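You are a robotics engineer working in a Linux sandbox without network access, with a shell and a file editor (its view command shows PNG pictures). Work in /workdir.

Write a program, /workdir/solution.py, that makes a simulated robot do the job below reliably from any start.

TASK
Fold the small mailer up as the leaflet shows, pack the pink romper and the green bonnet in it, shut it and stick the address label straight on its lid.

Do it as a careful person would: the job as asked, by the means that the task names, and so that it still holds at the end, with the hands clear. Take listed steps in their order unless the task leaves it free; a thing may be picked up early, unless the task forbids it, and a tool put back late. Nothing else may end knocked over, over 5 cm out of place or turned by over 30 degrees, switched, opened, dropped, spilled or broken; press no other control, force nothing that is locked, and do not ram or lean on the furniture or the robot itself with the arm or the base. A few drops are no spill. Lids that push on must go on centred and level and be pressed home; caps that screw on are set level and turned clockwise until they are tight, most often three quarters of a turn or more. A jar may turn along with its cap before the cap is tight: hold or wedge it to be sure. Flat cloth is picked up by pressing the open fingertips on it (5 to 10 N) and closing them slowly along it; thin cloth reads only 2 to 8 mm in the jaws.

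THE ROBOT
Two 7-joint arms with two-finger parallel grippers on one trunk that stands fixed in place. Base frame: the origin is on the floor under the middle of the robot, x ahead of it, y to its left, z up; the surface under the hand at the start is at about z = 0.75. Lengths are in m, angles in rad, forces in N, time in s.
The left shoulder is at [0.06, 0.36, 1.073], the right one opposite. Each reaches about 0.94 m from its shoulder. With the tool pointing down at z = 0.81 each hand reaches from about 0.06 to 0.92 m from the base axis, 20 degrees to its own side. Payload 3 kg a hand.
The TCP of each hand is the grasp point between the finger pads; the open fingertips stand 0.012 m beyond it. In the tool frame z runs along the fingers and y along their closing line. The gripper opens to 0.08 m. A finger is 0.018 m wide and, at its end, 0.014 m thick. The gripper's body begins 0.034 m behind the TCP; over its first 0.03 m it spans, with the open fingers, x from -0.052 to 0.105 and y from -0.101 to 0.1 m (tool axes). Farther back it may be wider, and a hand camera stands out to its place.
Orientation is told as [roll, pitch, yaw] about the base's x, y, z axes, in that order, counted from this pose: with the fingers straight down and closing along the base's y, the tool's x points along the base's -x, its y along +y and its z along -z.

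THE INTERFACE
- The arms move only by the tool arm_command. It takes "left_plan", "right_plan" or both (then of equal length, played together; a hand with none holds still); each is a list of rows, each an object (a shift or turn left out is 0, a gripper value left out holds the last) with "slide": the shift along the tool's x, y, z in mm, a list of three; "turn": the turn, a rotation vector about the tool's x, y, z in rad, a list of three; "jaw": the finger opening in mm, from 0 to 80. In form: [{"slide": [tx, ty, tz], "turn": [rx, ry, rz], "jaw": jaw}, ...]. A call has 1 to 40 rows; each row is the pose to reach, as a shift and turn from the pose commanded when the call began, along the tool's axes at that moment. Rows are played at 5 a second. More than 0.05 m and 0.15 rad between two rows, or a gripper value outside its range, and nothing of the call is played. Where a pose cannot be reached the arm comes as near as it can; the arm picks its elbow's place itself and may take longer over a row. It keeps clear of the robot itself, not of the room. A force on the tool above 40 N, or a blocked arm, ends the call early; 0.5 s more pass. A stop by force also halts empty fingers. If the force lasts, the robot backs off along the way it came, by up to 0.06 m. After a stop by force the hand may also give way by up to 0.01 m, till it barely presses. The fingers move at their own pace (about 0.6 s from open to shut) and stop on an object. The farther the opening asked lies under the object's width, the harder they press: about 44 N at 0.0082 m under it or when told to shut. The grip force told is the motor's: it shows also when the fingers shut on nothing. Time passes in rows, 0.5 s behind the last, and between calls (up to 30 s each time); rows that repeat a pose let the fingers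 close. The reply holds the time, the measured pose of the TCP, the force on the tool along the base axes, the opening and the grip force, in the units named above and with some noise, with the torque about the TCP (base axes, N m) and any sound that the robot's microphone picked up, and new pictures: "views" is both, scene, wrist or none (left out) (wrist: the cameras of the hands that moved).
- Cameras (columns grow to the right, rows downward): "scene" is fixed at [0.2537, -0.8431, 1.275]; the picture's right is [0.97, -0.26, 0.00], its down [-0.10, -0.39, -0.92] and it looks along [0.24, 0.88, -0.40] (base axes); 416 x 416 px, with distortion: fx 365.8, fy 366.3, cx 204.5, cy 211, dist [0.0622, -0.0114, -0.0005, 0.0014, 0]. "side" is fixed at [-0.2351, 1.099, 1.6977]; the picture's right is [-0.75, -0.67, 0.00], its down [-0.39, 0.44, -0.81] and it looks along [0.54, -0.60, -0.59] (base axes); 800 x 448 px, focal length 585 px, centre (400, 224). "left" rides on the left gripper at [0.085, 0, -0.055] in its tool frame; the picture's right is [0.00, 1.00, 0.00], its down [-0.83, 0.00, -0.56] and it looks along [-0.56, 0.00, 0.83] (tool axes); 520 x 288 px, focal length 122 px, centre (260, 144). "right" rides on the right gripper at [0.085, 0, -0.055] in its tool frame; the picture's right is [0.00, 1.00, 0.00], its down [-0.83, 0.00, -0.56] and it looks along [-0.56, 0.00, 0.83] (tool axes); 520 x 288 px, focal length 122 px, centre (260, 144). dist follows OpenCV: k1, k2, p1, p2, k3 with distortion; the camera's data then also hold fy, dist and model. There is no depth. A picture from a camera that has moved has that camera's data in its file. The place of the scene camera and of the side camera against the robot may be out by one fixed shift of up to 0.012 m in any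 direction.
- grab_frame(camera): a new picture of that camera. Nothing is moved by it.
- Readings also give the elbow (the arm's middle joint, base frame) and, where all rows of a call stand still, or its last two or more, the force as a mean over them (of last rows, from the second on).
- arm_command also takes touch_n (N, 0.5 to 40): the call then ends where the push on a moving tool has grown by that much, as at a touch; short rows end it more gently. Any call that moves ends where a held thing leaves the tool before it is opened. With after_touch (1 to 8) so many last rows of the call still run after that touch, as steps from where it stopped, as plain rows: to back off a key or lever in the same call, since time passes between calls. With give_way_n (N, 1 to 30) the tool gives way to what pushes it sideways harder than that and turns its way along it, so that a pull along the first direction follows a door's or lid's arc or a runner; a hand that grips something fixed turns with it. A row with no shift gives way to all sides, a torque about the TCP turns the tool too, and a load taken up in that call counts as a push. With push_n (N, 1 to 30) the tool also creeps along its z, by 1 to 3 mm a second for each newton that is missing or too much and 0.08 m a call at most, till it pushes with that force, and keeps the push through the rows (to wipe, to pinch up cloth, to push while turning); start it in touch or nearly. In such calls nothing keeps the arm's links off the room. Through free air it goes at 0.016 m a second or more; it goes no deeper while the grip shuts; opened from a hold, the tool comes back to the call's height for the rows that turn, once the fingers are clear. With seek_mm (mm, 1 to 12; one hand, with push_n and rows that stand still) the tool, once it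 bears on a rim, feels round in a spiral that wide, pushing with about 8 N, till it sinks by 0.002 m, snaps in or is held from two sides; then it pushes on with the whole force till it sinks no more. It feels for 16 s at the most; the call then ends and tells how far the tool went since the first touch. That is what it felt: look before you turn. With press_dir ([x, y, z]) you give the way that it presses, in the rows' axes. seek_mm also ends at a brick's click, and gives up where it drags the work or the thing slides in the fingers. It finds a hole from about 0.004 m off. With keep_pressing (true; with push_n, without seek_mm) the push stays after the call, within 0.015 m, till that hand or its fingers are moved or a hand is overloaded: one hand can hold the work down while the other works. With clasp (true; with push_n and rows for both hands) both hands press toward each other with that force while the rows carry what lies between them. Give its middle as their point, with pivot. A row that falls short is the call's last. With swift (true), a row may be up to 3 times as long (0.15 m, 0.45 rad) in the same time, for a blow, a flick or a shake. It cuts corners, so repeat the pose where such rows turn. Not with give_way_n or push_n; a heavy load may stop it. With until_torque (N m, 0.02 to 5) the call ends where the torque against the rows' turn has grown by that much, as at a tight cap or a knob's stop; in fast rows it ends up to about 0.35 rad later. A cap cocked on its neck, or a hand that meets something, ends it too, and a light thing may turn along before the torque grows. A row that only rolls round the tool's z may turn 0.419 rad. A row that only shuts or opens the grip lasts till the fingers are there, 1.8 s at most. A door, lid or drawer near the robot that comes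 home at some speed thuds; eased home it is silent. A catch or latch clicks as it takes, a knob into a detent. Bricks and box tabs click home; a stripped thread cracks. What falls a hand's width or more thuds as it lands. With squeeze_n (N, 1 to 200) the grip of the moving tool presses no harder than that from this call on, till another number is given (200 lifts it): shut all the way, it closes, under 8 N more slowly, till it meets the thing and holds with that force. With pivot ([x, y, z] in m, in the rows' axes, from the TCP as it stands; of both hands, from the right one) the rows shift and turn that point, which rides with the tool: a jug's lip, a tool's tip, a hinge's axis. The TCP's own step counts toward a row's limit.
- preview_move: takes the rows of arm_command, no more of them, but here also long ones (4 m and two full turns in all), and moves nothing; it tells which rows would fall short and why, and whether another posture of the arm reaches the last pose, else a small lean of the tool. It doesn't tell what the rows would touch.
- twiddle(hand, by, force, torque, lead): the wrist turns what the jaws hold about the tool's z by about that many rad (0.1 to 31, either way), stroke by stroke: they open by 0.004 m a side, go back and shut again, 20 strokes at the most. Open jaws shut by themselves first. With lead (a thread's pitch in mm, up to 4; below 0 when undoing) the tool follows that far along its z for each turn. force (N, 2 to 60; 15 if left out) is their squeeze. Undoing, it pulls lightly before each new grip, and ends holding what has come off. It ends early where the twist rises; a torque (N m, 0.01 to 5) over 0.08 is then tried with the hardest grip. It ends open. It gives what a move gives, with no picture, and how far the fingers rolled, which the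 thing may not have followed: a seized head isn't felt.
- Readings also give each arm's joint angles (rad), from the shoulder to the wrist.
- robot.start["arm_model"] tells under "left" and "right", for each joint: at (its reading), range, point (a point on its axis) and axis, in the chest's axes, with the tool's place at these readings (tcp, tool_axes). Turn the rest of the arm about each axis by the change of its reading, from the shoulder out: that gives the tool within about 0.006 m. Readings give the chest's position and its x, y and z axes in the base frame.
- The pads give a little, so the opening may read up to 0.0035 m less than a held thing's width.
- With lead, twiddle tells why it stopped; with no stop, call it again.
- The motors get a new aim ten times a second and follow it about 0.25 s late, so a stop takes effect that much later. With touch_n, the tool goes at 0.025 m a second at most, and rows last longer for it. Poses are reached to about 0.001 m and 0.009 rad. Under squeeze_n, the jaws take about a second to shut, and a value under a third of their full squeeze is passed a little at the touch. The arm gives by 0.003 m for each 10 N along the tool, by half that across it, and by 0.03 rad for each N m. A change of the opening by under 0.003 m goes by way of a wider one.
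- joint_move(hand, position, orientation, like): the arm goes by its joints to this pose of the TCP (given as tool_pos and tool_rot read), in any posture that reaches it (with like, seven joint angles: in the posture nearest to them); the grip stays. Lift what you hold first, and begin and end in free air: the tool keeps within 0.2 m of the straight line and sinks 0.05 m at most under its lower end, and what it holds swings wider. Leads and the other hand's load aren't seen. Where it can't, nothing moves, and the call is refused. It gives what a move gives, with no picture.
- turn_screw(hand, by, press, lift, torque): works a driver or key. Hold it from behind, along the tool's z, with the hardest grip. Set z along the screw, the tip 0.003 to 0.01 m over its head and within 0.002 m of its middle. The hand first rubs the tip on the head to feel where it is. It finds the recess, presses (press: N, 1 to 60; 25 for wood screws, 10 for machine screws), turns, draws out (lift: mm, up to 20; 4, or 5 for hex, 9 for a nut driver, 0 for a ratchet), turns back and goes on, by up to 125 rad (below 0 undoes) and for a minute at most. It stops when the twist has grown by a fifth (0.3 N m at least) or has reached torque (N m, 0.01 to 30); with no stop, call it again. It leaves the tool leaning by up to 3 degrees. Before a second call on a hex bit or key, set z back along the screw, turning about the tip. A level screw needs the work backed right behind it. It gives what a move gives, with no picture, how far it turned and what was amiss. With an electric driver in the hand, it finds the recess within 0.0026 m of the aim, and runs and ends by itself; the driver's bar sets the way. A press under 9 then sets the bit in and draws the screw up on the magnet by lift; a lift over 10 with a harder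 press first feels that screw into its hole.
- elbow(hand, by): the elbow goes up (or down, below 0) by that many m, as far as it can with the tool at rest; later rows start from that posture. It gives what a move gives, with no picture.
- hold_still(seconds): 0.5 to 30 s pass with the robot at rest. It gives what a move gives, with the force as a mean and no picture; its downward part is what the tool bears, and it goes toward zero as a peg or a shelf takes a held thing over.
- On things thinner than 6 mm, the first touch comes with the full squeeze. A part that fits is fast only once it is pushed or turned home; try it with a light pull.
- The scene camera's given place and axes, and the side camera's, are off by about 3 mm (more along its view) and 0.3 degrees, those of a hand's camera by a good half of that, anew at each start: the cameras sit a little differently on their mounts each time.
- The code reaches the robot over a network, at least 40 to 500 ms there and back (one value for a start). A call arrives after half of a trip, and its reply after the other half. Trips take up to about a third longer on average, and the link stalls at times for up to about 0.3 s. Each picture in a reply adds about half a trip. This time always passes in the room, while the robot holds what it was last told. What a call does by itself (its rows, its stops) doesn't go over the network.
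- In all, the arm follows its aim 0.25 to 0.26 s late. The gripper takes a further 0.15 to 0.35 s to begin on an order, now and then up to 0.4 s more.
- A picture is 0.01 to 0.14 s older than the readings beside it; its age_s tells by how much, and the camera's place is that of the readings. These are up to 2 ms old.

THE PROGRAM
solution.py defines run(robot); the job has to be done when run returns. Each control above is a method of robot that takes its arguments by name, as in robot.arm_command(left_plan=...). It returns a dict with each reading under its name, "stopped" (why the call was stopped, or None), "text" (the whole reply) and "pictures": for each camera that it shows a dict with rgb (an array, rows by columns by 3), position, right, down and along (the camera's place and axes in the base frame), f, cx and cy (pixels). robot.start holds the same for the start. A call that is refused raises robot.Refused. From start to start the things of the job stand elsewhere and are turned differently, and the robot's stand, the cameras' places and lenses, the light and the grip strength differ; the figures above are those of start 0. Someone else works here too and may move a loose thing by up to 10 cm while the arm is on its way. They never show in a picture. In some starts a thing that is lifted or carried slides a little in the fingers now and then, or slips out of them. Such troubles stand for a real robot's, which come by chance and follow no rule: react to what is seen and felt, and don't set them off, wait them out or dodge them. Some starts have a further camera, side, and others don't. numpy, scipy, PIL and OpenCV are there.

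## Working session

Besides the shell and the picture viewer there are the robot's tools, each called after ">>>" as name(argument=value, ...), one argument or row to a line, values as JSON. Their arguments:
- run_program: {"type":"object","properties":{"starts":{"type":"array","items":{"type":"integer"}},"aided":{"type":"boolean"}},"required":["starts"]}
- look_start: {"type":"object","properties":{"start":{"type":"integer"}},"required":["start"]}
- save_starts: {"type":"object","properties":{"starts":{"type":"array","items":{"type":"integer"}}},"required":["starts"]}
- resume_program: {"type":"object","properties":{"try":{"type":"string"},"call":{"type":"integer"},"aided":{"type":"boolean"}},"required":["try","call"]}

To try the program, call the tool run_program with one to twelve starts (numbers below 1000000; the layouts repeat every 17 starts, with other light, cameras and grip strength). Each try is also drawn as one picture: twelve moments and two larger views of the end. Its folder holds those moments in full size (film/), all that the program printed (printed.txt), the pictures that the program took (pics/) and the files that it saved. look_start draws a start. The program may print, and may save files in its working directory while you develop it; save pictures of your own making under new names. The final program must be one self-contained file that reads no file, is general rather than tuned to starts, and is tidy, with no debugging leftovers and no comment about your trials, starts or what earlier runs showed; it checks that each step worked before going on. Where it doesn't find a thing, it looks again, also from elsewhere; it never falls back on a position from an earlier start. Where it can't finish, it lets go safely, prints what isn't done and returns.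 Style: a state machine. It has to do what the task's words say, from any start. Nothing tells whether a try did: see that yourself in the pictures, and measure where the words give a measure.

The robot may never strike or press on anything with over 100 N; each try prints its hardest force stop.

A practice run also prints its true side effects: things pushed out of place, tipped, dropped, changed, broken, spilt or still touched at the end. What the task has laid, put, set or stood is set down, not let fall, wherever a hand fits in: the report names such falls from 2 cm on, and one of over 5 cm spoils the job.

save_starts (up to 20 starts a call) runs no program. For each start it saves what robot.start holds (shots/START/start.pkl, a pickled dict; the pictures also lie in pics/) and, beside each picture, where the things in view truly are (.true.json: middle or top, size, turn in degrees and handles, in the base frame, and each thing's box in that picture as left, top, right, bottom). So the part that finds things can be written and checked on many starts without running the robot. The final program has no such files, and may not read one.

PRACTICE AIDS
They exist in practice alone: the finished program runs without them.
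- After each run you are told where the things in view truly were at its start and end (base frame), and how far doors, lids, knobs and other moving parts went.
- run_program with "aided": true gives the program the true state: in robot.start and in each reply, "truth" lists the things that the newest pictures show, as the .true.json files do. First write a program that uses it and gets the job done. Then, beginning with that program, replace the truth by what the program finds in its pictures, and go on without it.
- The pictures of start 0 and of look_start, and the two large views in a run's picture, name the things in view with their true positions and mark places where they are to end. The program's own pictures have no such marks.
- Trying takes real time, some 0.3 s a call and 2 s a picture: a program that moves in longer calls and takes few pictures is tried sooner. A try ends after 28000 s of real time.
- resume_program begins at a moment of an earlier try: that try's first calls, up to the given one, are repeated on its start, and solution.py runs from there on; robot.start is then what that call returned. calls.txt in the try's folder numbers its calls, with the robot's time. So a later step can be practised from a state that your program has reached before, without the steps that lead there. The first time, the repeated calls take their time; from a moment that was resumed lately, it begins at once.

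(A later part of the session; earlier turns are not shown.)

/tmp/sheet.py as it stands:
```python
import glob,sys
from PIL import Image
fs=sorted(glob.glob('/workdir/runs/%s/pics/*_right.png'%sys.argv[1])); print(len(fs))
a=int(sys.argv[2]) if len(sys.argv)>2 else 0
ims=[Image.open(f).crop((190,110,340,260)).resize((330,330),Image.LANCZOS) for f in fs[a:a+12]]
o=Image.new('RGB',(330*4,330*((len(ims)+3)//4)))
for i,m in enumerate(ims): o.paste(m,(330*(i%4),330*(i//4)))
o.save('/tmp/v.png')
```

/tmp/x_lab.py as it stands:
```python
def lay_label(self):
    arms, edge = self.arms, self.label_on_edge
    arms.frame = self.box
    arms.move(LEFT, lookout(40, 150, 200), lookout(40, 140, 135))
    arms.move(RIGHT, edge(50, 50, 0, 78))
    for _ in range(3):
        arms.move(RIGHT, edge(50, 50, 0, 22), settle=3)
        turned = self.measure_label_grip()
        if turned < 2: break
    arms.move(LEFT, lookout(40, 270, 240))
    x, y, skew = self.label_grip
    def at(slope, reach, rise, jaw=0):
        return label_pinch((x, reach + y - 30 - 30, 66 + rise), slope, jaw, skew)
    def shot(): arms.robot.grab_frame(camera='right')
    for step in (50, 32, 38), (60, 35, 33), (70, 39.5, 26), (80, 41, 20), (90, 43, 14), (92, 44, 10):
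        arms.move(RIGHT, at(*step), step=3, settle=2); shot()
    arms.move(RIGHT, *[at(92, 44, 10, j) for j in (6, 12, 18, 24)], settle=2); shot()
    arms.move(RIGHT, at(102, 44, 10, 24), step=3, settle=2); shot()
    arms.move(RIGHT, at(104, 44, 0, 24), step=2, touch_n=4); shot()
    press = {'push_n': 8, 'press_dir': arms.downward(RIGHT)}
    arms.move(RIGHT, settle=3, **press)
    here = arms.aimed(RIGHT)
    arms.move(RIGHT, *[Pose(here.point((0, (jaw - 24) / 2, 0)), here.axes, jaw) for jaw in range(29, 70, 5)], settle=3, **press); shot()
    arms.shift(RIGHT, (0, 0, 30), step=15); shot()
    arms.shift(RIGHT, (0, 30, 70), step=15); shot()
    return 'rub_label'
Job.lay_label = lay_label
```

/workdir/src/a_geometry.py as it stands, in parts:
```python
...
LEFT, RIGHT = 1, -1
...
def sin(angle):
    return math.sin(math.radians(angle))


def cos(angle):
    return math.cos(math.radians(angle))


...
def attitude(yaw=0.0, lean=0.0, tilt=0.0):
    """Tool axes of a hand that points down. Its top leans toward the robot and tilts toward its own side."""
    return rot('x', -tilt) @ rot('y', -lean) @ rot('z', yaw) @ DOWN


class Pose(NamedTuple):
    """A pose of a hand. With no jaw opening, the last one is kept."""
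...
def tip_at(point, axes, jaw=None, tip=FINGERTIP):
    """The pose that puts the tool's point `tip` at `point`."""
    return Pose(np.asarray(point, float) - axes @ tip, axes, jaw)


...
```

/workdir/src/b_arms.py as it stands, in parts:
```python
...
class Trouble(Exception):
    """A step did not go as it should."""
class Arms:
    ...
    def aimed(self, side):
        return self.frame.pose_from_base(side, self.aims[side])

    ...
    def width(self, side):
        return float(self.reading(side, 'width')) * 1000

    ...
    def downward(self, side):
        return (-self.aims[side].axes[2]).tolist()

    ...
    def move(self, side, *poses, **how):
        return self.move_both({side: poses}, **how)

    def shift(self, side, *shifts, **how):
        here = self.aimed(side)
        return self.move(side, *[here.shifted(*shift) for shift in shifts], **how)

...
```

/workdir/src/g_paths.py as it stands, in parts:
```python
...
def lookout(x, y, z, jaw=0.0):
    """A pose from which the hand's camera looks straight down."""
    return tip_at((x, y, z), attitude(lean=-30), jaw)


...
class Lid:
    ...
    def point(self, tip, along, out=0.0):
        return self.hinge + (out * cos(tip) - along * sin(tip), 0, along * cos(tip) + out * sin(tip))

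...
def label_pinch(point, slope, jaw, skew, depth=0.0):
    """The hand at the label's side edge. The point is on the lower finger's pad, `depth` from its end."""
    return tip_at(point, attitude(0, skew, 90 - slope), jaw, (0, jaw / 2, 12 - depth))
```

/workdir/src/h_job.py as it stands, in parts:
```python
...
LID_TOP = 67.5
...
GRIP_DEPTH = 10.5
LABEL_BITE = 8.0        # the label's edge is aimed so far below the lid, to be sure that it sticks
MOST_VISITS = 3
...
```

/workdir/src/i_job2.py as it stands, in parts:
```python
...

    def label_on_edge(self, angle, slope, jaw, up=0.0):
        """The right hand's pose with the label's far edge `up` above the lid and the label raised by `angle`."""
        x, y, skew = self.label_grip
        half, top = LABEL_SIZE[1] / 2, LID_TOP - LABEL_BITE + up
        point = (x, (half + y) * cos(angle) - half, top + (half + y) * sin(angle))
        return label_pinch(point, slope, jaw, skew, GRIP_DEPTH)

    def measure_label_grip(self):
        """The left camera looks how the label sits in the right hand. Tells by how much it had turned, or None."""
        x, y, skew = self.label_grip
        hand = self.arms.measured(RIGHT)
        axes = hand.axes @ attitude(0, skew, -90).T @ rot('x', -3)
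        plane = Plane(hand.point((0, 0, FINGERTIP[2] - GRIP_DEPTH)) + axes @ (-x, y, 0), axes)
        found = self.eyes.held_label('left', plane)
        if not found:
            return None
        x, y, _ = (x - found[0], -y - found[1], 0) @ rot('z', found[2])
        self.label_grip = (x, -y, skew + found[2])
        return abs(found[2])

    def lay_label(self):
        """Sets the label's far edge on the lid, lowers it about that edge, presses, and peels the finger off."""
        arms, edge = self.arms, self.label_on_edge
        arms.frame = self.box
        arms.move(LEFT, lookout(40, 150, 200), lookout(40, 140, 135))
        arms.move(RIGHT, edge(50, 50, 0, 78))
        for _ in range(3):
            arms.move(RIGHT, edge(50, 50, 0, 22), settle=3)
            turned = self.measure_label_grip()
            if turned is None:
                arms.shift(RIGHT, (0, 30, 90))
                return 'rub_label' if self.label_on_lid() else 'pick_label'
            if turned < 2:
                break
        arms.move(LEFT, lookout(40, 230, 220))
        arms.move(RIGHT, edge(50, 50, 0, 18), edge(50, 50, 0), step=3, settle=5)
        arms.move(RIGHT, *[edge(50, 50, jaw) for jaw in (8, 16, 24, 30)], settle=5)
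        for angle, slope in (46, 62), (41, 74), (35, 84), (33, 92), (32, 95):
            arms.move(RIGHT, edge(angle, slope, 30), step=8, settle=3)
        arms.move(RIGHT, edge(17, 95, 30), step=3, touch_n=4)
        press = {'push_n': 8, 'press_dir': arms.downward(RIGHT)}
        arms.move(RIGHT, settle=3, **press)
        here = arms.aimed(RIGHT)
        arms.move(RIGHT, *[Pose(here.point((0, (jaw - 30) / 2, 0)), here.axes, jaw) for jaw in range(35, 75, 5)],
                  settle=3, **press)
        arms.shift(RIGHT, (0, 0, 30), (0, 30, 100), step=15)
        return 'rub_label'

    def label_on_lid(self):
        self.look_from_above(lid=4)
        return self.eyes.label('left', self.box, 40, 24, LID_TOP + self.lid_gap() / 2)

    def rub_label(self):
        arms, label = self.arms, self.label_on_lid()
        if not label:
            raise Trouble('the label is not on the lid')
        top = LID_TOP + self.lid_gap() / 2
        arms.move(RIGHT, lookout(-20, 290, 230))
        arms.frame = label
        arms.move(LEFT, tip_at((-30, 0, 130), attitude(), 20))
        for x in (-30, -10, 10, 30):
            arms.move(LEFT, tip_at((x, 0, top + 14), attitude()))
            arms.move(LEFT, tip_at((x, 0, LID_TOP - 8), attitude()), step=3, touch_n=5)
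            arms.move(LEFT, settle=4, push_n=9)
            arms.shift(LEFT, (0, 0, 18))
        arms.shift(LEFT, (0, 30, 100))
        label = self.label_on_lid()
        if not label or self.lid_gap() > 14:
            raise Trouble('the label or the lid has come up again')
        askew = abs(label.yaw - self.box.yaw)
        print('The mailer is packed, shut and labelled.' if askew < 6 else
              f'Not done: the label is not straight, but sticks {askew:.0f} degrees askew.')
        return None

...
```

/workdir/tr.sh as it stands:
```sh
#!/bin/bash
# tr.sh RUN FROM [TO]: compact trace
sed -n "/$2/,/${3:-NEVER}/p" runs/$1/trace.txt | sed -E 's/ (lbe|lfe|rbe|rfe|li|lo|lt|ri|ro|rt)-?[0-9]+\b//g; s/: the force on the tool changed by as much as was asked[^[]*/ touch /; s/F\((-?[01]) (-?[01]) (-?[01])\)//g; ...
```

View /tmp/v.png

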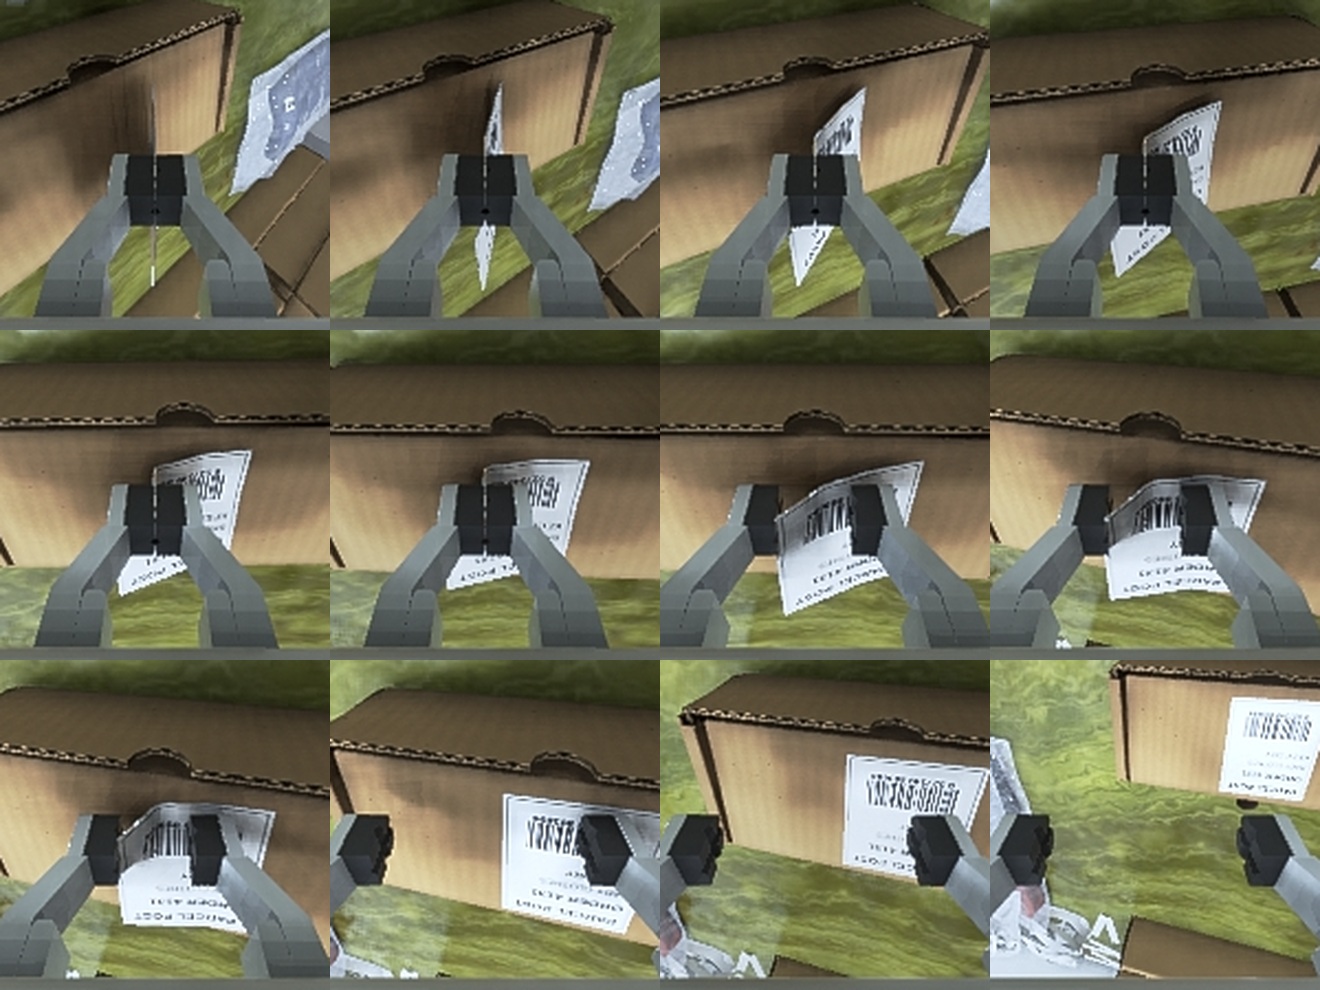

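```bash
cd /workdir && python3 - <<'E'
s=open('/tmp/x_lab.py').read()
a=s.index("    for step in (50, 32, 38)"); b=s.index("    return 'rub_label'")
s=s[:a]+'''    arms.move(RIGHT, *[at(*step) for step in ((50, 32, 38), (60, 35, 33), (70, 39.5, 26), (80, 41, 20), (90, 43, 14))], step=4, settle=2); shot()
    arms.move(RIGHT, at(96, 44, 10), step=2, settle=2); shot()
    arms.move(RIGHT, at(98, 45, 7), step=2, settle=2); shot()
    arms.move(RIGHT, at(98, 46, -3), step=1.5, touch_n=4); shot()
    press = {'push_n': 8, 'press_dir': arms.downward(RIGHT)}
    arms.move(RIGHT, settle=5, **press); shot()
    j0 = 0
    for jaws in (4, 8), (12, 16), (20, 25), (30, 35, 40), (45, 50, 55, 60):
        here = arms.aimed(RIGHT)
        arms.move(RIGHT, *[Pose(here.point((0, (jaw - j0) / 2, 0)), here.axes, jaw) for jaw in jaws], settle=3, **press); shot()
        j0 = jaws[-1]
    arms.shift(RIGHT, (0, 0, 30), step=15); shot()
    arms.shift(RIGHT, (0, 30, 70), step=15); shot()
'''+s[b:]
open('/tmp/x_lab.py','w').write(s)
E
python3 build.py fall=0 recover=0 stop=rub_label extra=/tmp/x_lab.py resume=072_start43:lay_label,076_start56:lay_label,076_start51:pick_label >/dev/null
```

```text
(no output)
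```

>>> resume_program(
  try="072_start43",
  call=337,
  aided=true,
)

```text
start 43: the program ran to its end; ended at 800 s after 29 calls; force stops 0; side effects: none; picture: runs/079_start43/film.png
truly, at the start (base frame, m): small mailer middle [0.488, -0.049, 0.751], turned -91.0 degrees; pink romper middle [0.526, 0.274, 0.758], turned 7.0 degrees; small mailer inside top [0.492, -0.049, 0.753], turned -91.0 degrees; green bonnet middle [0.495, 0.393, 0.759], turned 9.0 degrees; address label middle [0.458, -0.452, 0.825], turned -81.0 degrees; bagged navy top middle [0.767, 0.377, 0.782], turned -88.0 degrees; label feeder middle [0.501, -0.445, 0.787], turned -81.0 degrees; small mailer right inner wall middle [0.484, -0.256, 0.751], turned to -0.0 degrees (shut 90.0, open 0.0); small mailer right wall top middle [0.485, -0.221, 0.751], turned to -0.0 degrees (shut 90.0, open 0.0); small mailer right back ear middle [0.565, -0.171, 0.751], turned to 0.0 degrees (shut 90.0, open 0.0); small mailer right lid wing middle [0.646, -0.167, 0.751], turned to 0.0 degrees (shut 90.0, open 0.0); small mailer right outer wall middle [0.485, -0.185, 0.751], turned to -0.0 degrees (shut 90.0, open 0.0); small mailer left inner wall middle [0.492, 0.158, 0.751], turned to -0.0 degrees (shut 90.0, open 0.0); small mailer left wall top middle [0.491, 0.123, 0.751], turned to -0.0 degrees (shut 90.0, open 0.0); bagged checked shirt middle [0.822, 0.391, 0.763], turned -89.0 degrees; small mailer left lid wing middle [0.65, 0.064, 0.751], turned to 0.0 degrees (shut 90.0, open 0.0)
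truly, at the end (base frame, m): address label middle [0.56, -0.049, 0.816], turned -90.0 degrees; small mailer right wall top middle [0.561, -0.144, 0.817], turned to 85.8 degrees (shut 90.0, open 0.0); small mailer lid middle [0.56, -0.044, 0.814], turned to 92.1 degrees (shut 90.0, open 0.0); small mailer right inner wall middle [0.561, -0.14, 0.785], turned to 93.6 degrees (shut 90.0, open 0.0); small mailer right outer wall middle [0.561, -0.147, 0.784], turned to 89.6 degrees (shut 90.0, open 0.0); small mailer front wall middle [0.508, -0.045, 0.784], turned to 84.9 degrees (shut 90.0, open 0.0); small mailer tuck flap middle [0.513, -0.044, 0.783], turned to 87.3 degrees (shut 90.0, open 0.0); small mailer back wall middle [0.607, -0.043, 0.784], turned to 90.7 degrees (shut 90.0, open 0.0); small mailer left wall top middle [0.557, 0.057, 0.817], turned to 86.2 degrees (shut 90.0, open 0.0); small mailer left lid wing middle [0.56, 0.049, 0.791], turned to 89.1 degrees (shut 90.0, open 0.0); small mailer left inner wall middle [0.557, 0.053, 0.785], turned to 93.1 degrees (shut 90.0, open 0.0); small mailer left front ear middle [0.527, 0.056, 0.784], turned to 89.4 degrees (shut 90.0, open 0.0); small mailer left outer wall middle [0.557, 0.06, 0.784], turned to 89.6 degrees (shut 90.0, open 0.0); bagged navy top middle [0.767, 0.377, 0.782], turned -88.0 degrees; label feeder middle [0.5, -0.445, 0.787], turned -82.0 degrees; bagged checked shirt middle [0.822, 0.391, 0.763], turned -89.0 degrees
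truly, parts that move: small mailer right inner wall turns from 90 (shut) to 0 (open) degrees: -0 at the start, -0 to 93.6 on the way, 93.6 at the end; small mailer right wall top turns from 90 (shut) to 0 (open) degrees: -0 at the start, -0 to 85.8 on the way, 85.8 at the end; small mailer right back ear turns from 90 (shut) to 0 (open) degrees: 0 at the start, 0 to 0 on the way, 0 at the end; small mailer right lid wing turns from 90 (shut) to 0 (open) degrees: 0 at the start, 0 to 0 on the way, 0 at the end; small mailer right outer wall turns from 90 (shut) to 0 (open) degrees: -0 at the start, -0 to 89.6 on the way, 89.6 at the end; small mailer left inner wall turns from 90 (shut) to 0 (open) degrees: -0 at the start, -0 to 93.1 on the way, 93.1 at the end; small mailer left wall top turns from 90 (shut) to 0 (open) degrees: -0 at the start, -0 to 86.2 on the way, 86.2 at the end; small mailer left lid wing turns from 90 (shut) to 0 (open) degrees: 0 at the start, 0 to 89.1 on the way, 89.1 at the end
END rub_label t=800 wall=142
```

```bash
cd /workdir && W=200 ./tr.sh 079_start43 1 30 | sed -e 's/\[.*lab(/lab(/'; python3 /tmp/sheet.py 079_start43
```

```text
338 t771 lay_label:1886  L(41.2 138.8 134.6)w0.0  lab(459 -454 161) y8 t53]
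339 t774 lay_label:1887  R(-30.1 -2.7 176.6)w0.5  lab(557 -47 163) y0 t53]
340 t776 lay_label:1889  R(-31.1 -1.7 120.8)w0.5  lab(556 -46 108) y0 t53]
   LABEL got [-0.8 -3.4 -1.5] true ([0.1, -5.1, -1.4], 0.0, 53)
342 t778 lay_label:1892  L(39.4 269.9 240.5)w0.0  lab(556 -46 107) y0 t53]
343 t781 lay_label:1897  R(-29.4 -10.7 81.2)w0.5  lab(558 -52 80) y0 t21]
345 t783 lay_label:1898  R(-28.8 -11.5 77.0)w0.5  lab(558 -53 78) y0 t16]
347 t784 lay_label:1899  R(-28.7 -12.0 73.5)w0.5  lab(558 -54 77) y0 t6]
349 t786 lay_label:1900  R(-29.2 -12.4 71.3)w0.5 STOP stopped in row 4 (right hand) touch lab(558 -55 75) y0 t3]
351 t788 lay_label:1902  R(-28.8 -12.1 71.1)F(-2 -2 7)w0.5  lab(558 -54 75) y0 t3]
353 t790 lay_label:1906  R(-28.5 -17.1 67.6)F(-1 -1 5)w8.6  lab(559 -55 75) y0 t3]
355 t791 lay_label:1906  R(-28.3 -18.9 67.3)F(-1 4 8)w16.6  lab(559 -53 72) y0 t3]
357 t793 lay_label:1906  R(-28.0 -22.7 67.7)F(0 2 7)w25.5  lab(560 -52 66) y0 t3]
359 t795 lay_label:1906  R(-28.2 -30.2 68.7)F(-1 3 8)w40.0  lab(560 -50 66) y0 t3]
361 t797 lay_label:1906  R(-28.4 -40.0 69.7)F(1 2 8)w60.4  lab(561 -48 66) y0 t3]
363 t798 lay_label:1908  R(-29.0 -42.4 95.4)w60.0  lab(560 -49 66) y0 t3]
365 t800 lay_label:1909  R(-29.1 -70.9 166.2)w60.0
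== rub_label call 366 t=800 wall 142
12
```

View /tmp/v.png

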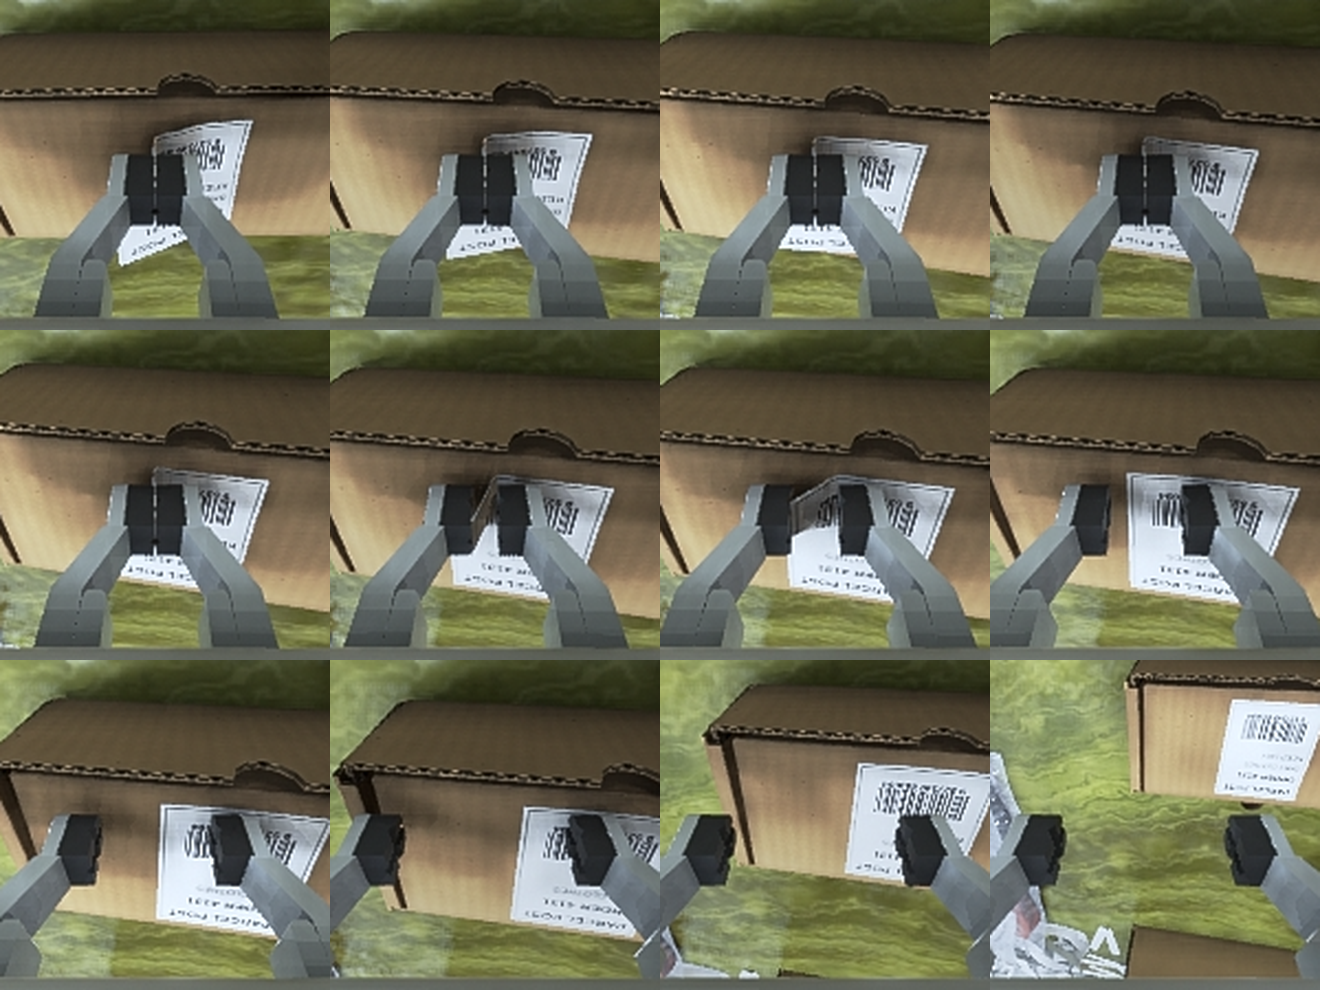

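```bash
cd /workdir && awk '/== pick_label/,/== rub_label/' runs/076_start51/trace.txt | sed -e 's/\[.*lab(/lab(/' | cut -c1-190 | head -24; for d in runs/076_*; do echo $d $(awk '/== pick_label/,/== lay_label/' $d/trace.txt | grep -E "LABEL|preview" | sed -e 's/.*preview_move/P/' | cut -c1-75 | tail -n 2 | tr '\n' ' '); done; python3 - <<'E'
import glob
from PIL import Image
fs=sorted(glob.glob('/workdir/runs/076_start51/pics/*_right.png'))+[]
fl=sorted(glob.glob('/workdir/runs/076_start51/pics/*_left.png'))
print([f[-13:] for f in fs[-8:]],[f[-12:] for f in fl[-13:]])
E
```

```text
== pick_label call 333 t=748 wall 1616
334 t751 park:1045 joint_move r(-31.3 -244.8 257.9)F(1 0 0)w0.0  lab(291 -298 75) y10 t0]
335 t752 seek_label:1566  R(60.4 30.3 231.1)F(1 0 -0)w0.0  lab(291 -298 75) y10 t0]
   LABEL got [-34.8 -22.8   9.5] true ([-34.5, -23.0, 75.0], 10.0, 0)
337 t756 seek_label:1570  R(49.8 -1.1 151.2)F(-0 0 0)w0.0  lab(291 -298 75) y10 t0]
   LABEL got [-0.6  0.2  0. ] true ([0.2, -0.3, 75.0], 0.5, 0)
339 t759 pick_label:1581 joint_move r(226.5 -39.9 288.2)F(-0 -0 -1)w0.0  lab(291 -298 75) y10 t0]
340 t0 pick_label:1586 preview_move every row is in reach
341 t762 pick_label:1590  R(-32.1 -44.1 103.1)F(0 0 1)w34.2
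   LABEL got [1.4 1.4 1.5] true ([0.8, -0.5, 75.0], 0.5, 0)
343 t764 pick_label:1594  R(-31.7 -6.7 75.5)F(-0 0 -0)w34.2
344 t765 pick_label:1595  R(-32.1 -9.6 78.1)F(-0 -0 -0)w23.6  lab(291 -297 77) y10 t0]
345 t769 pick_label:1596  R(-31.9 -10.5 109.7)F(0 -1 0)w8.7  lab(299 -309 97) y4 t19]
346 t770 pick_label:1597  R(-32.0 -10.1 174.2)F(0 -0 0)w8.8  lab(300 -314 165) y2 t17]
== lay_label call 346 t=770 wall 1645
347 t772 lay_label:1625  L(39.2 139.7 134.5)F(-0 -0 1)w0.2
348 t774 lay_label:1626  R(-32.7 -2.3 174.7)F(1 -1 0)w8.7  lab(553 39 159) y-2 t26]
349 t776 lay_label:1628  R(-31.4 -2.5 119.0)F(0 0 0)w8.8  lab(555 39 104) y-3 t24]
   LABEL got [  8.4 -15.    0. ] true ([8.0, -13.5, -16.3], -4.1, 24)
351 t777 lay_label:1635  L(40.0 230.8 220.2)F(0 -0 -0)w0.2  lab(555 39 104) y-4 t24]
352 t782 lay_label:1636  R(-38.8 7.8 89.1)F(-2 2 10)w8.9  lab(549 50 83) y-5 t14]
353 t784 lay_label:1637  R(-39.2 18.6 94.8)F(1 0 -0)w30.3  lab(549 53 83) y-6 t11]
354 t786 lay_label:1639  R(-39.5 16.8 89.3)F(0 -0 0)w30.3  lab(549 48 80) y-7 t18]
355 t787 lay_label:1639  R(-39.2 13.2 82.7)F(-0 0 0)w30.3  lab(549 44 78) y-8 t32]
runs/076_start51 P every row is in reach LABEL got [1.4 1.4 1.5] true ([0.8, -0.5, 75.0], 0.5, 0)
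runs/076_start52 P every row is in reach LABEL got [1.4 1.8 0.5] true ([0.5, -0.1, 75.0], 0.0, 0)
runs/076_start53 P every row is in reach LABEL got [1.2 1.4 0. ] true ([-0.3, -0.3, 75.0], 0.5, 0)
runs/076_start54 P every row is in reach LABEL got [1.4 2.2 1.5] true ([1.4, -0.1, 75.0], 1.0, 0)
runs/076_start55 P every row is in reach LABEL got [0.4 0.8 0. ] true ([0.1, -0.1, 75.0], 1.0, 0)
runs/076_start56 P every row is in reach LABEL got [0. 0.4 0. ] true ([0.5, 0.2, 75.0], 0.0, 0)
runs/076_start58 P every row is in reach LABEL got [2.2 2.6 0.5] true ([0.5, -0.1, 75.0], 1.0, 0)
runs/076_start60 P every row is in reach LABEL got [0.4 1.4 0. ] true ([-0.1, -0.8, 75.0], 0.5, 0)
runs/076_start61 P every row is in reach LABEL got [0.6 1.8 0.5] true ([0.6, 1.0, 75.0], -0.5, 0)
runs/076_start63 P every row is in reach LABEL got [ 1.8 2.2 -0.5] true ([0.1, -0.7, 75.0], 0.0, 0)
runs/076_start64 P every row is in reach LABEL got [0.2 1.2 0. ] true ([0.0, 0.4, 75.0], 0.0, 0)
runs/076_start67 P every row is in reach LABEL got [0.4 1.8 1. ] true ([0.3, 0.0, 75.0], 0.0, 0)
['369_right.png', '371_right.png', '375_right.png', '401_right.png', '411_right.png', '417_right.png', '427_right.png', '433_right.png'] ['300_left.png', '320_left.png', '338_left.png', '364_left.png', '383_left.png', '400_left.png', '403_left.png', '410_left.png', '416_left.png', '419_left.png', '426_left.png', '432_left.png', '435_left.png']
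```

```bash
cd /workdir && python3 - <<'E'
from PIL import Image
d='/workdir/runs/076_start51/'
import glob
print(sorted(f[-14:] for f in glob.glob(d+'pics/*'))[-60:-30])
a=Image.open(d+'pics/383_left.png'); b=Image.open(d+'pics/375_right.png'); c=Image.open(d+'pics/401_right.png')
o=Image.new('RGB',(1350,450))
o.paste(a.crop((240,40,440,240)).resize((450,450),Image.LANCZOS),(0,0))
o.paste(b.crop((170,100,358,288)).resize((450,450),Image.LANCZOS),(450,0))
o.paste(c.crop((170,100,358,288)).resize((450,450),Image.LANCZOS),(900,0))
o.save('/tmp/v.png')
E
sed -n '346,349p' runs/076_start51/calls.txt | cut -c1-300; grep -h "pick_label:159[56]" runs/076_*/trace.txt | sed -e 's/\[.*lab(/lab(/' | cut -c1-150
```

```text
['365_right.json', '366_scene.json', '369_right.json', '371_right.json', '375_right.json', '401_right.json', '402_scene.json', '411_right.json', '412_scene.json', '417_right.json', '418_scene.json', '427_right.json', '428_scene.json', '433_right.json', '434_scene.json', 's/000_left.png', 's/000_side.png', 's/005_left.png', 's/008_left.png', 's/012_left.png', 's/016_left.png', 's/024_left.png', 's/040_left.png', 's/048_left.png', 's/067_left.png', 's/079_left.png', 's/087_left.png', 's/104_left.png', 's/117_left.png', 's/137_left.png']
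346 770.5 s arm_command
347 771.9 s arm_command
348 774.4 s arm_command
349 776.0 s arm_command
344 t765 pick_label:1595  R(-32.1 -9.6 78.1)F(-0 -0 -0)w23.6  lab(291 -297 77) y10 t0]
345 t769 pick_label:1596  R(-31.9 -10.5 109.7)F(0 -1 0)w8.7  lab(299 -309 97) y4 t19]
336 t815 pick_label:1595  R(-31.3 -8.6 78.0)F(-0 -0 -0)w24.1  lab(585 -407 77) y-21 t0]
337 t817 pick_label:1596  R(-31.3 -9.1 110.1)F(-0 -0 1)w0.4  lab(587 -405 97) y-20 t42]
352 t818 pick_label:1595  R(-32.0 -10.5 77.7)F(1 -0 1)w23.9  lab(356 -254 77) y-6 t0]
353 t820 pick_label:1596  R(-30.9 -11.0 108.9)F(1 -0 1)w0.4  lab(356 -250 97) y3 t39]
346 t781 pick_label:1595  R(-29.7 -10.9 78.2)F(0 -1 -1)w23.9  lab(355 -489 77) y7 t0]
347 t783 pick_label:1596  R(-31.1 -8.8 108.5)F(-0 -0 0)w0.2  lab(352 -481 96) y16 t37]
348 t844 pick_label:1595  R(-32.0 -9.9 78.5)F(-0 -0 1)w23.9  lab(356 -429 77) y14 t0]
349 t846 pick_label:1596  R(-31.9 -11.4 110.1)F(-0 -0 -1)w0.3  lab(355 -425 97) y23 t39]
340 t796 pick_label:1595  R(-30.6 -9.3 77.7)F(-0 1 1)w23.9  lab(547 -460 77) y0 t0]
341 t798 pick_label:1596  R(-31.7 -10.9 110.4)F(0 -0 1)w0.4  lab(546 -456 96) y4 t41]
348 t830 pick_label:1595  R(-31.7 -10.4 76.6)F(-0 0 0)w24.1  lab(372 -328 76) y14 t0]
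349 t832 pick_label:1596  R(-31.5 -9.7 108.5)F(-0 -0 -1)w0.4  lab(372 -327 97) y12 t42]
347 t876 pick_label:1595  R(-30.3 -10.3 76.1)F(-0 -1 -0)w24.0  lab(458 -452 76) y9 t0]
348 t878 pick_label:1596  R(-31.2 -9.9 109.7)F(1 -1 -0)w0.5  lab(457 -451 98) y11 t42]
345 t828 pick_label:1595  R(-30.7 -10.8 77.9)F(-1 -0 -0)w24.2  lab(293 -284 76) y19 t0]
346 t831 pick_label:1596  R(-31.1 -11.3 108.9)F(-1 0 -0)w0.1  lab(293 -284 96) y18 t43]
347 t779 pick_label:1595  R(-32.9 -8.7 78.2)F(0 -1 -1)w23.8  lab(389 -431 78) y-2 t0]
348 t781 pick_label:1596  R(-32.8 -10.8 110.9)F(-1 0 -0)w0.1  lab(392 -430 97) y1 t42]
342 t810 pick_label:1595  R(-31.6 -10.0 78.9)F(-0 1 -0)w24.0  lab(526 -362 77) y4 t0]
343 t812 pick_label:1596  R(-30.9 -10.3 110.6)F(-0 1 -1)w0.1  lab(526 -362 98) y6 t42]
335 t761 pick_label:1595  R(-31.3 -10.6 79.8)F(-0 -0 0)w24.1  lab(568 -405 78) y-8 t0]
336 t764 pick_label:1596  R(-30.3 -11.0 110.6)F(0 1 0)w0.4  lab(571 -404 97) y-6 t43]
```

View /tmp/v.png

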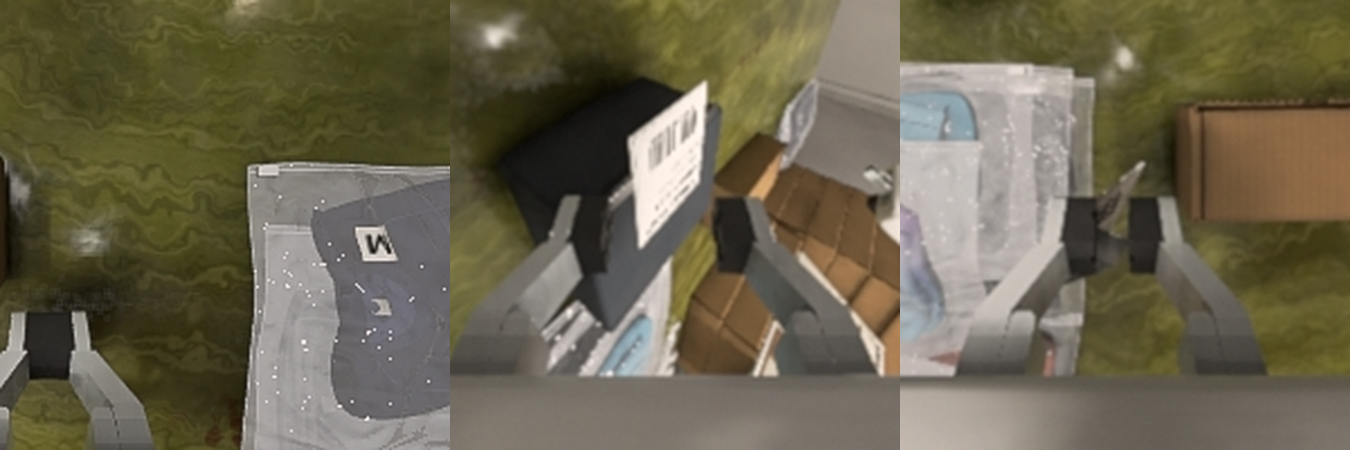

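```bash
cd /workdir && python3 - <<'E'
p='src/i_job2.py'; s=open(p).read()
a=s.index("    def label_on_edge"); b=s.index("    def measure_label_grip")
s=s[:a]+'''    def label_pose(self, slope, y, rise):
        """The right hand's pose that holds the label square to the mailer, its line of bend at `y`, `rise` above the lid."""
        x, grip, skew = self.label_grip
        behind = grip - LABEL_BEND
        return label_pinch((x, y + behind * cos(slope), LID_TOP + rise + behind * sin(slope)), slope, 0, skew, GRIP_DEPTH)

'''+s[b:]
a=s.index("    def lay_label"); b=s.index("    def label_on_lid")
s=s[:a]+'''    def lay_label(self):
        """Rolls the label onto the lid with the jaws shut, so that it cannot turn, presses, and peels the finger off."""
        arms, pose = self.arms, self.label_pose
        arms.frame = self.box
        arms.move(LEFT, lookout(40, 150, 200), lookout(40, 140, 135))
        arms.move(RIGHT, pose(50, -4, 100), settle=2)
        for _ in range(3):
            if arms.width(RIGHT) > 1.5:
                arms.jaws(RIGHT, 24, 24, 24, 0, settle=4)
        for _ in range(3):
            arms.move(RIGHT, pose(50, -4, 45), settle=3)
            turned = self.measure_label_grip()
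            if turned is None:
                arms.shift(RIGHT, (0, 30, 90))
                return 'rub_label' if self.label_on_lid() else 'pick_label'
            if turned < 2:
                break
        arms.move(LEFT, lookout(40, 280, 240))
        arms.move(RIGHT, pose(50, -4, 29), pose(70, 3, 25), pose(90, 7, 23), pose(98, 8, 22), step=4, settle=2)
        if not arms.move(RIGHT, pose(98, 8.5, -14), step=1.5, touch_n=4):
            raise Trouble('the lid was not felt')
        press = {'push_n': 8, 'press_dir': arms.downward(RIGHT)}
        arms.move(RIGHT, settle=5, **press)
        for openings in (4, 8), (12, 16), (20, 25), (30, 35, 40, 45, 50, 55, 60):
            here = arms.aimed(RIGHT)
            arms.move(RIGHT, *[Pose(here.point((0, (jaw - here.jaw) / 2, 0)), here.axes, jaw) for jaw in openings],
                      settle=3, **press)
        arms.shift(RIGHT, (0, 0, 30), (0, 30, 100), step=15)
        return 'rub_label'

'''+s[b:]
s=s.replace('''        if not label:
            raise Trouble('the label is not on the lid')
        top''','''        if not label:
            return 'lay_label'
        top''')
s=s.replace('''        for x in (-30, -10, 10, 30):
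            arms.move(LEFT, tip_at((x, 0, top + 14), attitude()))
''','''        for jaw, x in product((0, 29), (31, 10, -10, -31)):
            arms.move(LEFT, tip_at((x, 0, top + 14), attitude(), jaw), settle=2)
''').replace("arms.move(LEFT, tip_at((-30, 0, 130), attitude(), 20))","arms.move(LEFT, tip_at((31, 0, 130), attitude()))")
open(p,'w').write(s)
p='src/h_job.py'; s=open(p).read()
s=s.replace("LABEL_BITE = 8.0        # the label's edge is aimed so far below the lid, to be sure that it sticks","LABEL_BEND = 10.0       # so far from its middle the label bends, when it is rolled onto the lid")
open(p,'w').write(s)
E
sed -n 1,30p src/a_geometry.py; grep -n LABEL_B src/*.py
```

```text
"""Fold the small mailer, pack the romper and the bonnet, shut it and stick the address label on its lid.

Lengths are in mm and angles in degrees, except where the robot's own interface is called.
Every path is written for the left hand, in the frame of the thing that it works on, and is mirrored for the right.
"""
import math
import re
from collections import Counter
from contextlib import suppress
from functools import partial
from typing import NamedTuple, Optional

import cv2
import numpy as np
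from scipy.spatial.transform import Rotation

# ---------------------------------------------------------------------------------------------------- geometry

LEFT, RIGHT = 1, -1
SIDE = {LEFT: 'left', RIGHT: 'right'}
TABLE = 750.0
DOWN = np.diag([-1.0, 1.0, -1.0])
FINGERTIP = (0, 0, 12)


def sin(angle):
    return math.sin(math.radians(angle))


def cos(angle):
src/h_job.py:9:LABEL_BEND = 10.0       # so far from its middle the label bends, when it is rolled onto the lid
src/i_job2.py:220:        behind = grip - LABEL_BEND
```

```bash
cd /workdir && sed -i 's/^from functools import partial/from functools import partial\nfrom itertools import product/' src/a_geometry.py && python3 build.py fall=0 recover=1 resume=072_start43:lay_label && python3 mock.py 9 | tail -2
```

```text
072_start43 lay_label call 337 t 762.7
The mailer is packed, shut and labelled.
END rub_label t=901 wall=3
```

>>> resume_program(
  try="072_start43",
  call=337,
  aided=true,
)

```text
start 43: the program ran to its end; ended at 858 s after 62 calls; force stops 0; side effects: none; picture: runs/080_start43/film.png
truly, at the start (base frame, m): small mailer middle [0.488, -0.049, 0.751], turned -91.0 degrees; pink romper middle [0.526, 0.274, 0.758], turned 7.0 degrees; small mailer inside top [0.492, -0.049, 0.753], turned -91.0 degrees; green bonnet middle [0.495, 0.393, 0.759], turned 9.0 degrees; address label middle [0.458, -0.452, 0.825], turned -81.0 degrees; bagged navy top middle [0.767, 0.377, 0.782], turned -88.0 degrees; label feeder middle [0.501, -0.445, 0.787], turned -81.0 degrees; small mailer right inner wall middle [0.484, -0.256, 0.751], turned to -0.0 degrees (shut 90.0, open 0.0); small mailer right wall top middle [0.485, -0.221, 0.751], turned to -0.0 degrees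 (shut 90.0, open 0.0); small mailer right back ear middle [0.565, -0.171, 0.751], turned to 0.0 degrees (shut 90.0, open 0.0); small mailer right lid wing middle [0.646, -0.167, 0.751], turned to 0.0 degrees (shut 90.0, open 0.0); small mailer right outer wall middle [0.485, -0.185, 0.751], turned to -0.0 degrees (shut 90.0, open 0.0); small mailer left inner wall middle [0.492, 0.158, 0.751], turned to -0.0 degrees (shut 90.0, open 0.0); small mailer left wall top middle [0.491, 0.123, 0.751], turned to -0.0 degrees (shut 90.0, open 0.0); bagged checked shirt middle [0.822, 0.391, 0.763], turned -89.0 degrees; small mailer left lid wing middle [0.65, 0.064, 0.751], turned to 0.0 degrees (shut 90.0, open 0.0)
truly, at the end (base frame, m): address label middle [0.563, -0.047, 0.816], turned -90.0 degrees; small mailer right wall top middle [0.561, -0.147, 0.817], turned to 85.6 degrees (shut 90.0, open 0.0); small mailer left wall top middle [0.559, 0.053, 0.817], turned to 86.1 degrees (shut 90.0, open 0.0); small mailer right lid wing middle [0.565, -0.139, 0.791], turned to 89.5 degrees (shut 90.0, open 0.0); small mailer right outer wall middle [0.561, -0.15, 0.784], turned to 89.6 degrees (shut 90.0, open 0.0); small mailer right front ear middle [0.531, -0.147, 0.784], turned to 89.4 degrees (shut 90.0, open 0.0); small mailer left lid wing middle [0.563, 0.046, 0.791], turned to 89.1 degrees (shut 90.0, open 0.0); small mailer right inner wall middle [0.561, -0.143, 0.785], turned to 93.7 degrees (shut 90.0, open 0.0); small mailer left outer wall middle [0.559, 0.057, 0.784], turned to 89.6 degrees (shut 90.0, open 0.0); small mailer left front ear middle [0.529, 0.053, 0.784], turned to 89.4 degrees (shut 90.0, open 0.0); small mailer left inner wall middle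 [0.559, 0.049, 0.785], turned to 93.2 degrees (shut 90.0, open 0.0); small mailer lid middle [0.562, -0.047, 0.814], turned to 93.5 degrees (shut 90.0, open 0.0); small mailer tuck flap middle [0.515, -0.047, 0.783], turned to 85.8 degrees (shut 90.0, open 0.0); small mailer front wall middle [0.509, -0.048, 0.784], turned to 84.9 degrees (shut 90.0, open 0.0); small mailer back wall middle [0.609, -0.046, 0.784], turned to 89.3 degrees (shut 90.0, open 0.0); label feeder middle [0.5, -0.445, 0.787], turned -82.0 degrees
truly, parts that move: small mailer right inner wall turns from 90 (shut) to 0 (open) degrees: -0 at the start, -0 to 93.7 on the way, 93.7 at the end; small mailer right wall top turns from 90 (shut) to 0 (open) degrees: -0 at the start, -0 to 85.8 on the way, 85.6 at the end; small mailer right back ear turns from 90 (shut) to 0 (open) degrees: 0 at the start, 0 to 0 on the way, 0 at the end; small mailer right lid wing turns from 90 (shut) to 0 (open) degrees: 0 at the start, 0 to 89.5 on the way, 89.5 at the end; small mailer right outer wall turns from 90 (shut) to 0 (open) degrees: -0 at the start, -0 to 89.6 on the way, 89.6 at the end; small mailer left inner wall turns from 90 (shut) to 0 (open) degrees: -0 at the start, -0 to 93.2 on the way, 93.2 at the end; small mailer left wall top turns from 90 (shut) to 0 (open) degrees: -0 at the start, -0 to 86.2 on the way, 86.1 at the end; small mailer left lid wing turns from 90 (shut) to 0 (open) degrees: 0 at the start, 0 to 89.1 on the way, 89.1 at the end
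The mailer is packed, shut and labelled.
END rub_label t=857 wall=288
```

```bash
cd /workdir && W=200 ./tr.sh 080_start43 1 70 | sed -e 's/\[.*lab(/lab(/' | cut -c1-130
```

```text
338 t771 lay_label:1625  L(40.8 139.0 134.5)w0.0  lab(459 -454 161) y8 t53]
339 t774 lay_label:1626  R(-31.3 -2.2 175.3)w0.5  lab(556 -46 162) y-1 t53]
340 t775 lay_label:1631  R(-31.7 -1.7 120.6)w0.5  lab(556 -45 107) y0 t53]
   LABEL got [-0.8 -3.  -1.5] true ([0.7, -3.9, -1.1], 0.0, 53)
342 t777 lay_label:1638  L(40.0 279.2 241.1)w0.0  lab(556 -46 107) y-1 t53]
343 t780 lay_label:1639  R(-28.9 -6.9 97.5)w0.5  lab(558 -49 89) y1 t46]
344 t785 lay_label:1640  R(-29.4 -7.4 71.3)w0.5 STOP stopped in row 20 (right hand) touch lab(558 -49 76) y0 t3]
345 t787 lay_label:1643  R(-29.0 -7.1 71.0)F(-1 -0 8)w0.5  lab(558 -49 75) y0 t3]
346 t788 lay_label:1646  R(-29.7 -11.4 67.0)F(-2 -0 7)w8.7  lab(558 -50 75) y0 t3]
347 t790 lay_label:1646  R(-29.0 -13.6 67.3)F(-2 3 9)w16.7  lab(558 -48 72) y0 t3]
348 t791 lay_label:1646  R(-28.7 -18.0 67.9)F(-1 3 6)w24.9  lab(559 -47 66) y0 t3]
349 t794 lay_label:1646  R(-29.2 -35.5 69.7)F(1 2 8)w60.1  lab(559 -44 66) y0 t3]
350 t796 lay_label:1648  R(-29.6 -65.7 166.1)w59.9  lab(559 -45 66) y0 t3]
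== rub_label call 350 t=796 wall 117
351 t798 park:1046 joint_move r(-36.5 -219.9 257.7)w59.9
352 t800 park:1046 joint_move l(-33.9 246.2 258.3)w0.0
353 t802 lfa:1053  L(-20.8 189.4 215.0)w0.0 R(-19.6 -189.6 215.2)w0.0
   LOOK 354 0.6s err(-2.4 1.3 -0.1) mis 0.005/0.005 LID-5  true(557.8 -45.5 0.6) ba91 fr85 lw89 LID92 rw90 tu87
   LABEL got [ 2.   2.4 -1.5] true ([3.6, -0.8, 66.0], -0.5, 3)
358 t804 rub_label:1660  R(-20.0 -290.4 231.0)w0.0  lab(559 -45 66) y0 t3]
359 t806 rub_label:1662  L(31.4 -0.4 129.7)w0.0
360 t807 rub_label:1664  L(30.8 -0.4 84.2)w0.0
361 t810 rub_label:1665  L(30.8 -0.6 68.4)w0.0 STOP stopped in row 8 (left hand) touch lab(559 -45 66) y0 t3]
362 t811 rub_label:1666  L(31.0 -0.7 68.3)F(-2 2 9)w0.0
363 t812 rub_label:1667  L(30.4 -0.2 81.5)w0.0
364 t813 rub_label:1664  L(9.5 0.3 79.4)w0.0
365 t815 rub_label:1665  L(9.5 0.6 67.3)w0.0 STOP stopped in row 7 (left hand) touch lab(560 -45 66) y0 t3]
366 t816 rub_label:1666  L(9.9 0.2 67.1)F(-2 3 10)w0.0
367 t817 rub_label:1667  L(8.9 -0.8 80.4)w0.0
368 t818 rub_label:1664  L(-9.9 -0.2 79.5)w0.0
369 t820 rub_label:1665  L(-10.1 -0.1 66.4)w0.0 STOP stopped in row 7 (left hand) touch lab(560 -46 66) y0 t3]
370 t822 rub_label:1666  L(-9.2 -0.6 66.2)F(-1 1 10)w0.0  lab(561 -46 66) y0 t3]
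371 t823 rub_label:1667  L(-10.5 0.8 78.1)F(0 0 -2)w0.0
372 t824 rub_label:1664  L(-32.8 0.3 78.6)w0.0
373 t826 rub_label:1665  L(-32.0 0.0 65.1)w0.0 STOP stopped in row 8 (left hand) touch 
374 t828 rub_label:1666  L(-31.8 -0.1 65.0)F(-3 2 11)w0.0
375 t828 rub_label:1667  L(-32.5 0.9 78.2)w0.0
376 t830 rub_label:1664  L(30.9 0.5 79.8)w29.2
377 t832 rub_label:1665  L(30.8 0.7 68.1)w29.2 STOP stopped in row 7 (left hand) touch 
378 t833 rub_label:1666  L(31.4 0.4 68.0)F(-2 1 9)w28.5  lab(562 -46 66) y0 t3]
379 t834 rub_label:1667  L(30.5 0.7 81.3)w28.8  lab(561 -46 66) y0 t3]
380 t835 rub_label:1664  L(9.2 -0.7 79.2)w28.8
381 t837 rub_label:1665  L(9.1 -0.3 67.1)w28.8 STOP stopped in row 7 (left hand) touch lab(562 -46 66) y0 t3]
382 t839 rub_label:1666  L(9.2 -0.3 66.9)F(-1 1 10)w28.8
383 t840 rub_label:1667  L(9.1 0.5 80.4)w28.8
384 t841 rub_label:1664  L(-10.3 0.0 79.9)w28.8
385 t843 rub_label:1665  L(-10.2 0.4 66.3)w28.8 STOP stopped in row 7 (left hand) touch 
386 t844 rub_label:1666  L(-9.7 0.0 66.1)F(-3 1 9)w29.2  lab(562 -47 66) y0 t3]
387 t845 rub_label:1667  L(-10.5 0.6 78.7)w29.0
388 t846 rub_label:1664  L(-31.6 -0.3 78.9)w29.0
389 t848 rub_label:1665  L(-30.9 -0.1 65.2)w29.0 STOP stopped in row 7 (left hand) touch 
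390 t850 rub_label:1666  L(-31.1 0.1 65.0)F(-1 -0 8)w29.1  lab(563 -47 66) y0 t3]
391 t851 rub_label:1667  L(-31.6 0.7 78.3)w28.9
392 t852 rub_label:1668  L(-31.4 30.9 180.4)w28.9
393 t853 park:1046 joint_move l(-32.7 242.3 258.0)w28.9  lab(563 -47 66) y0 t3]
394 t855 park:1046 joint_move r(-37.9 -219.5 257.6)w0.0  lab(563 -47 66) y0 t3]
395 t857 lfa:1053  L(-20.5 189.8 214.8)w0.1 R(-19.9 -189.7 215.0)w0.0
   LOOK 396 0.4s err(-1.9 1.0 -0.3) mis 0.003/0.003 LID-7  true(560.2 -46.8 0.6) ba89 fr85 lw89 LID94 rw90 tu86
   LABEL got [ 2.4  3.8 -1.5] true ([4.7, -1.3, 66.0], -0.3, 3)
```

```bash
cd /workdir && python3 build.py fall=0 recover=1 && cp -r src /tmp/src_081
```

```text
(no output)
```

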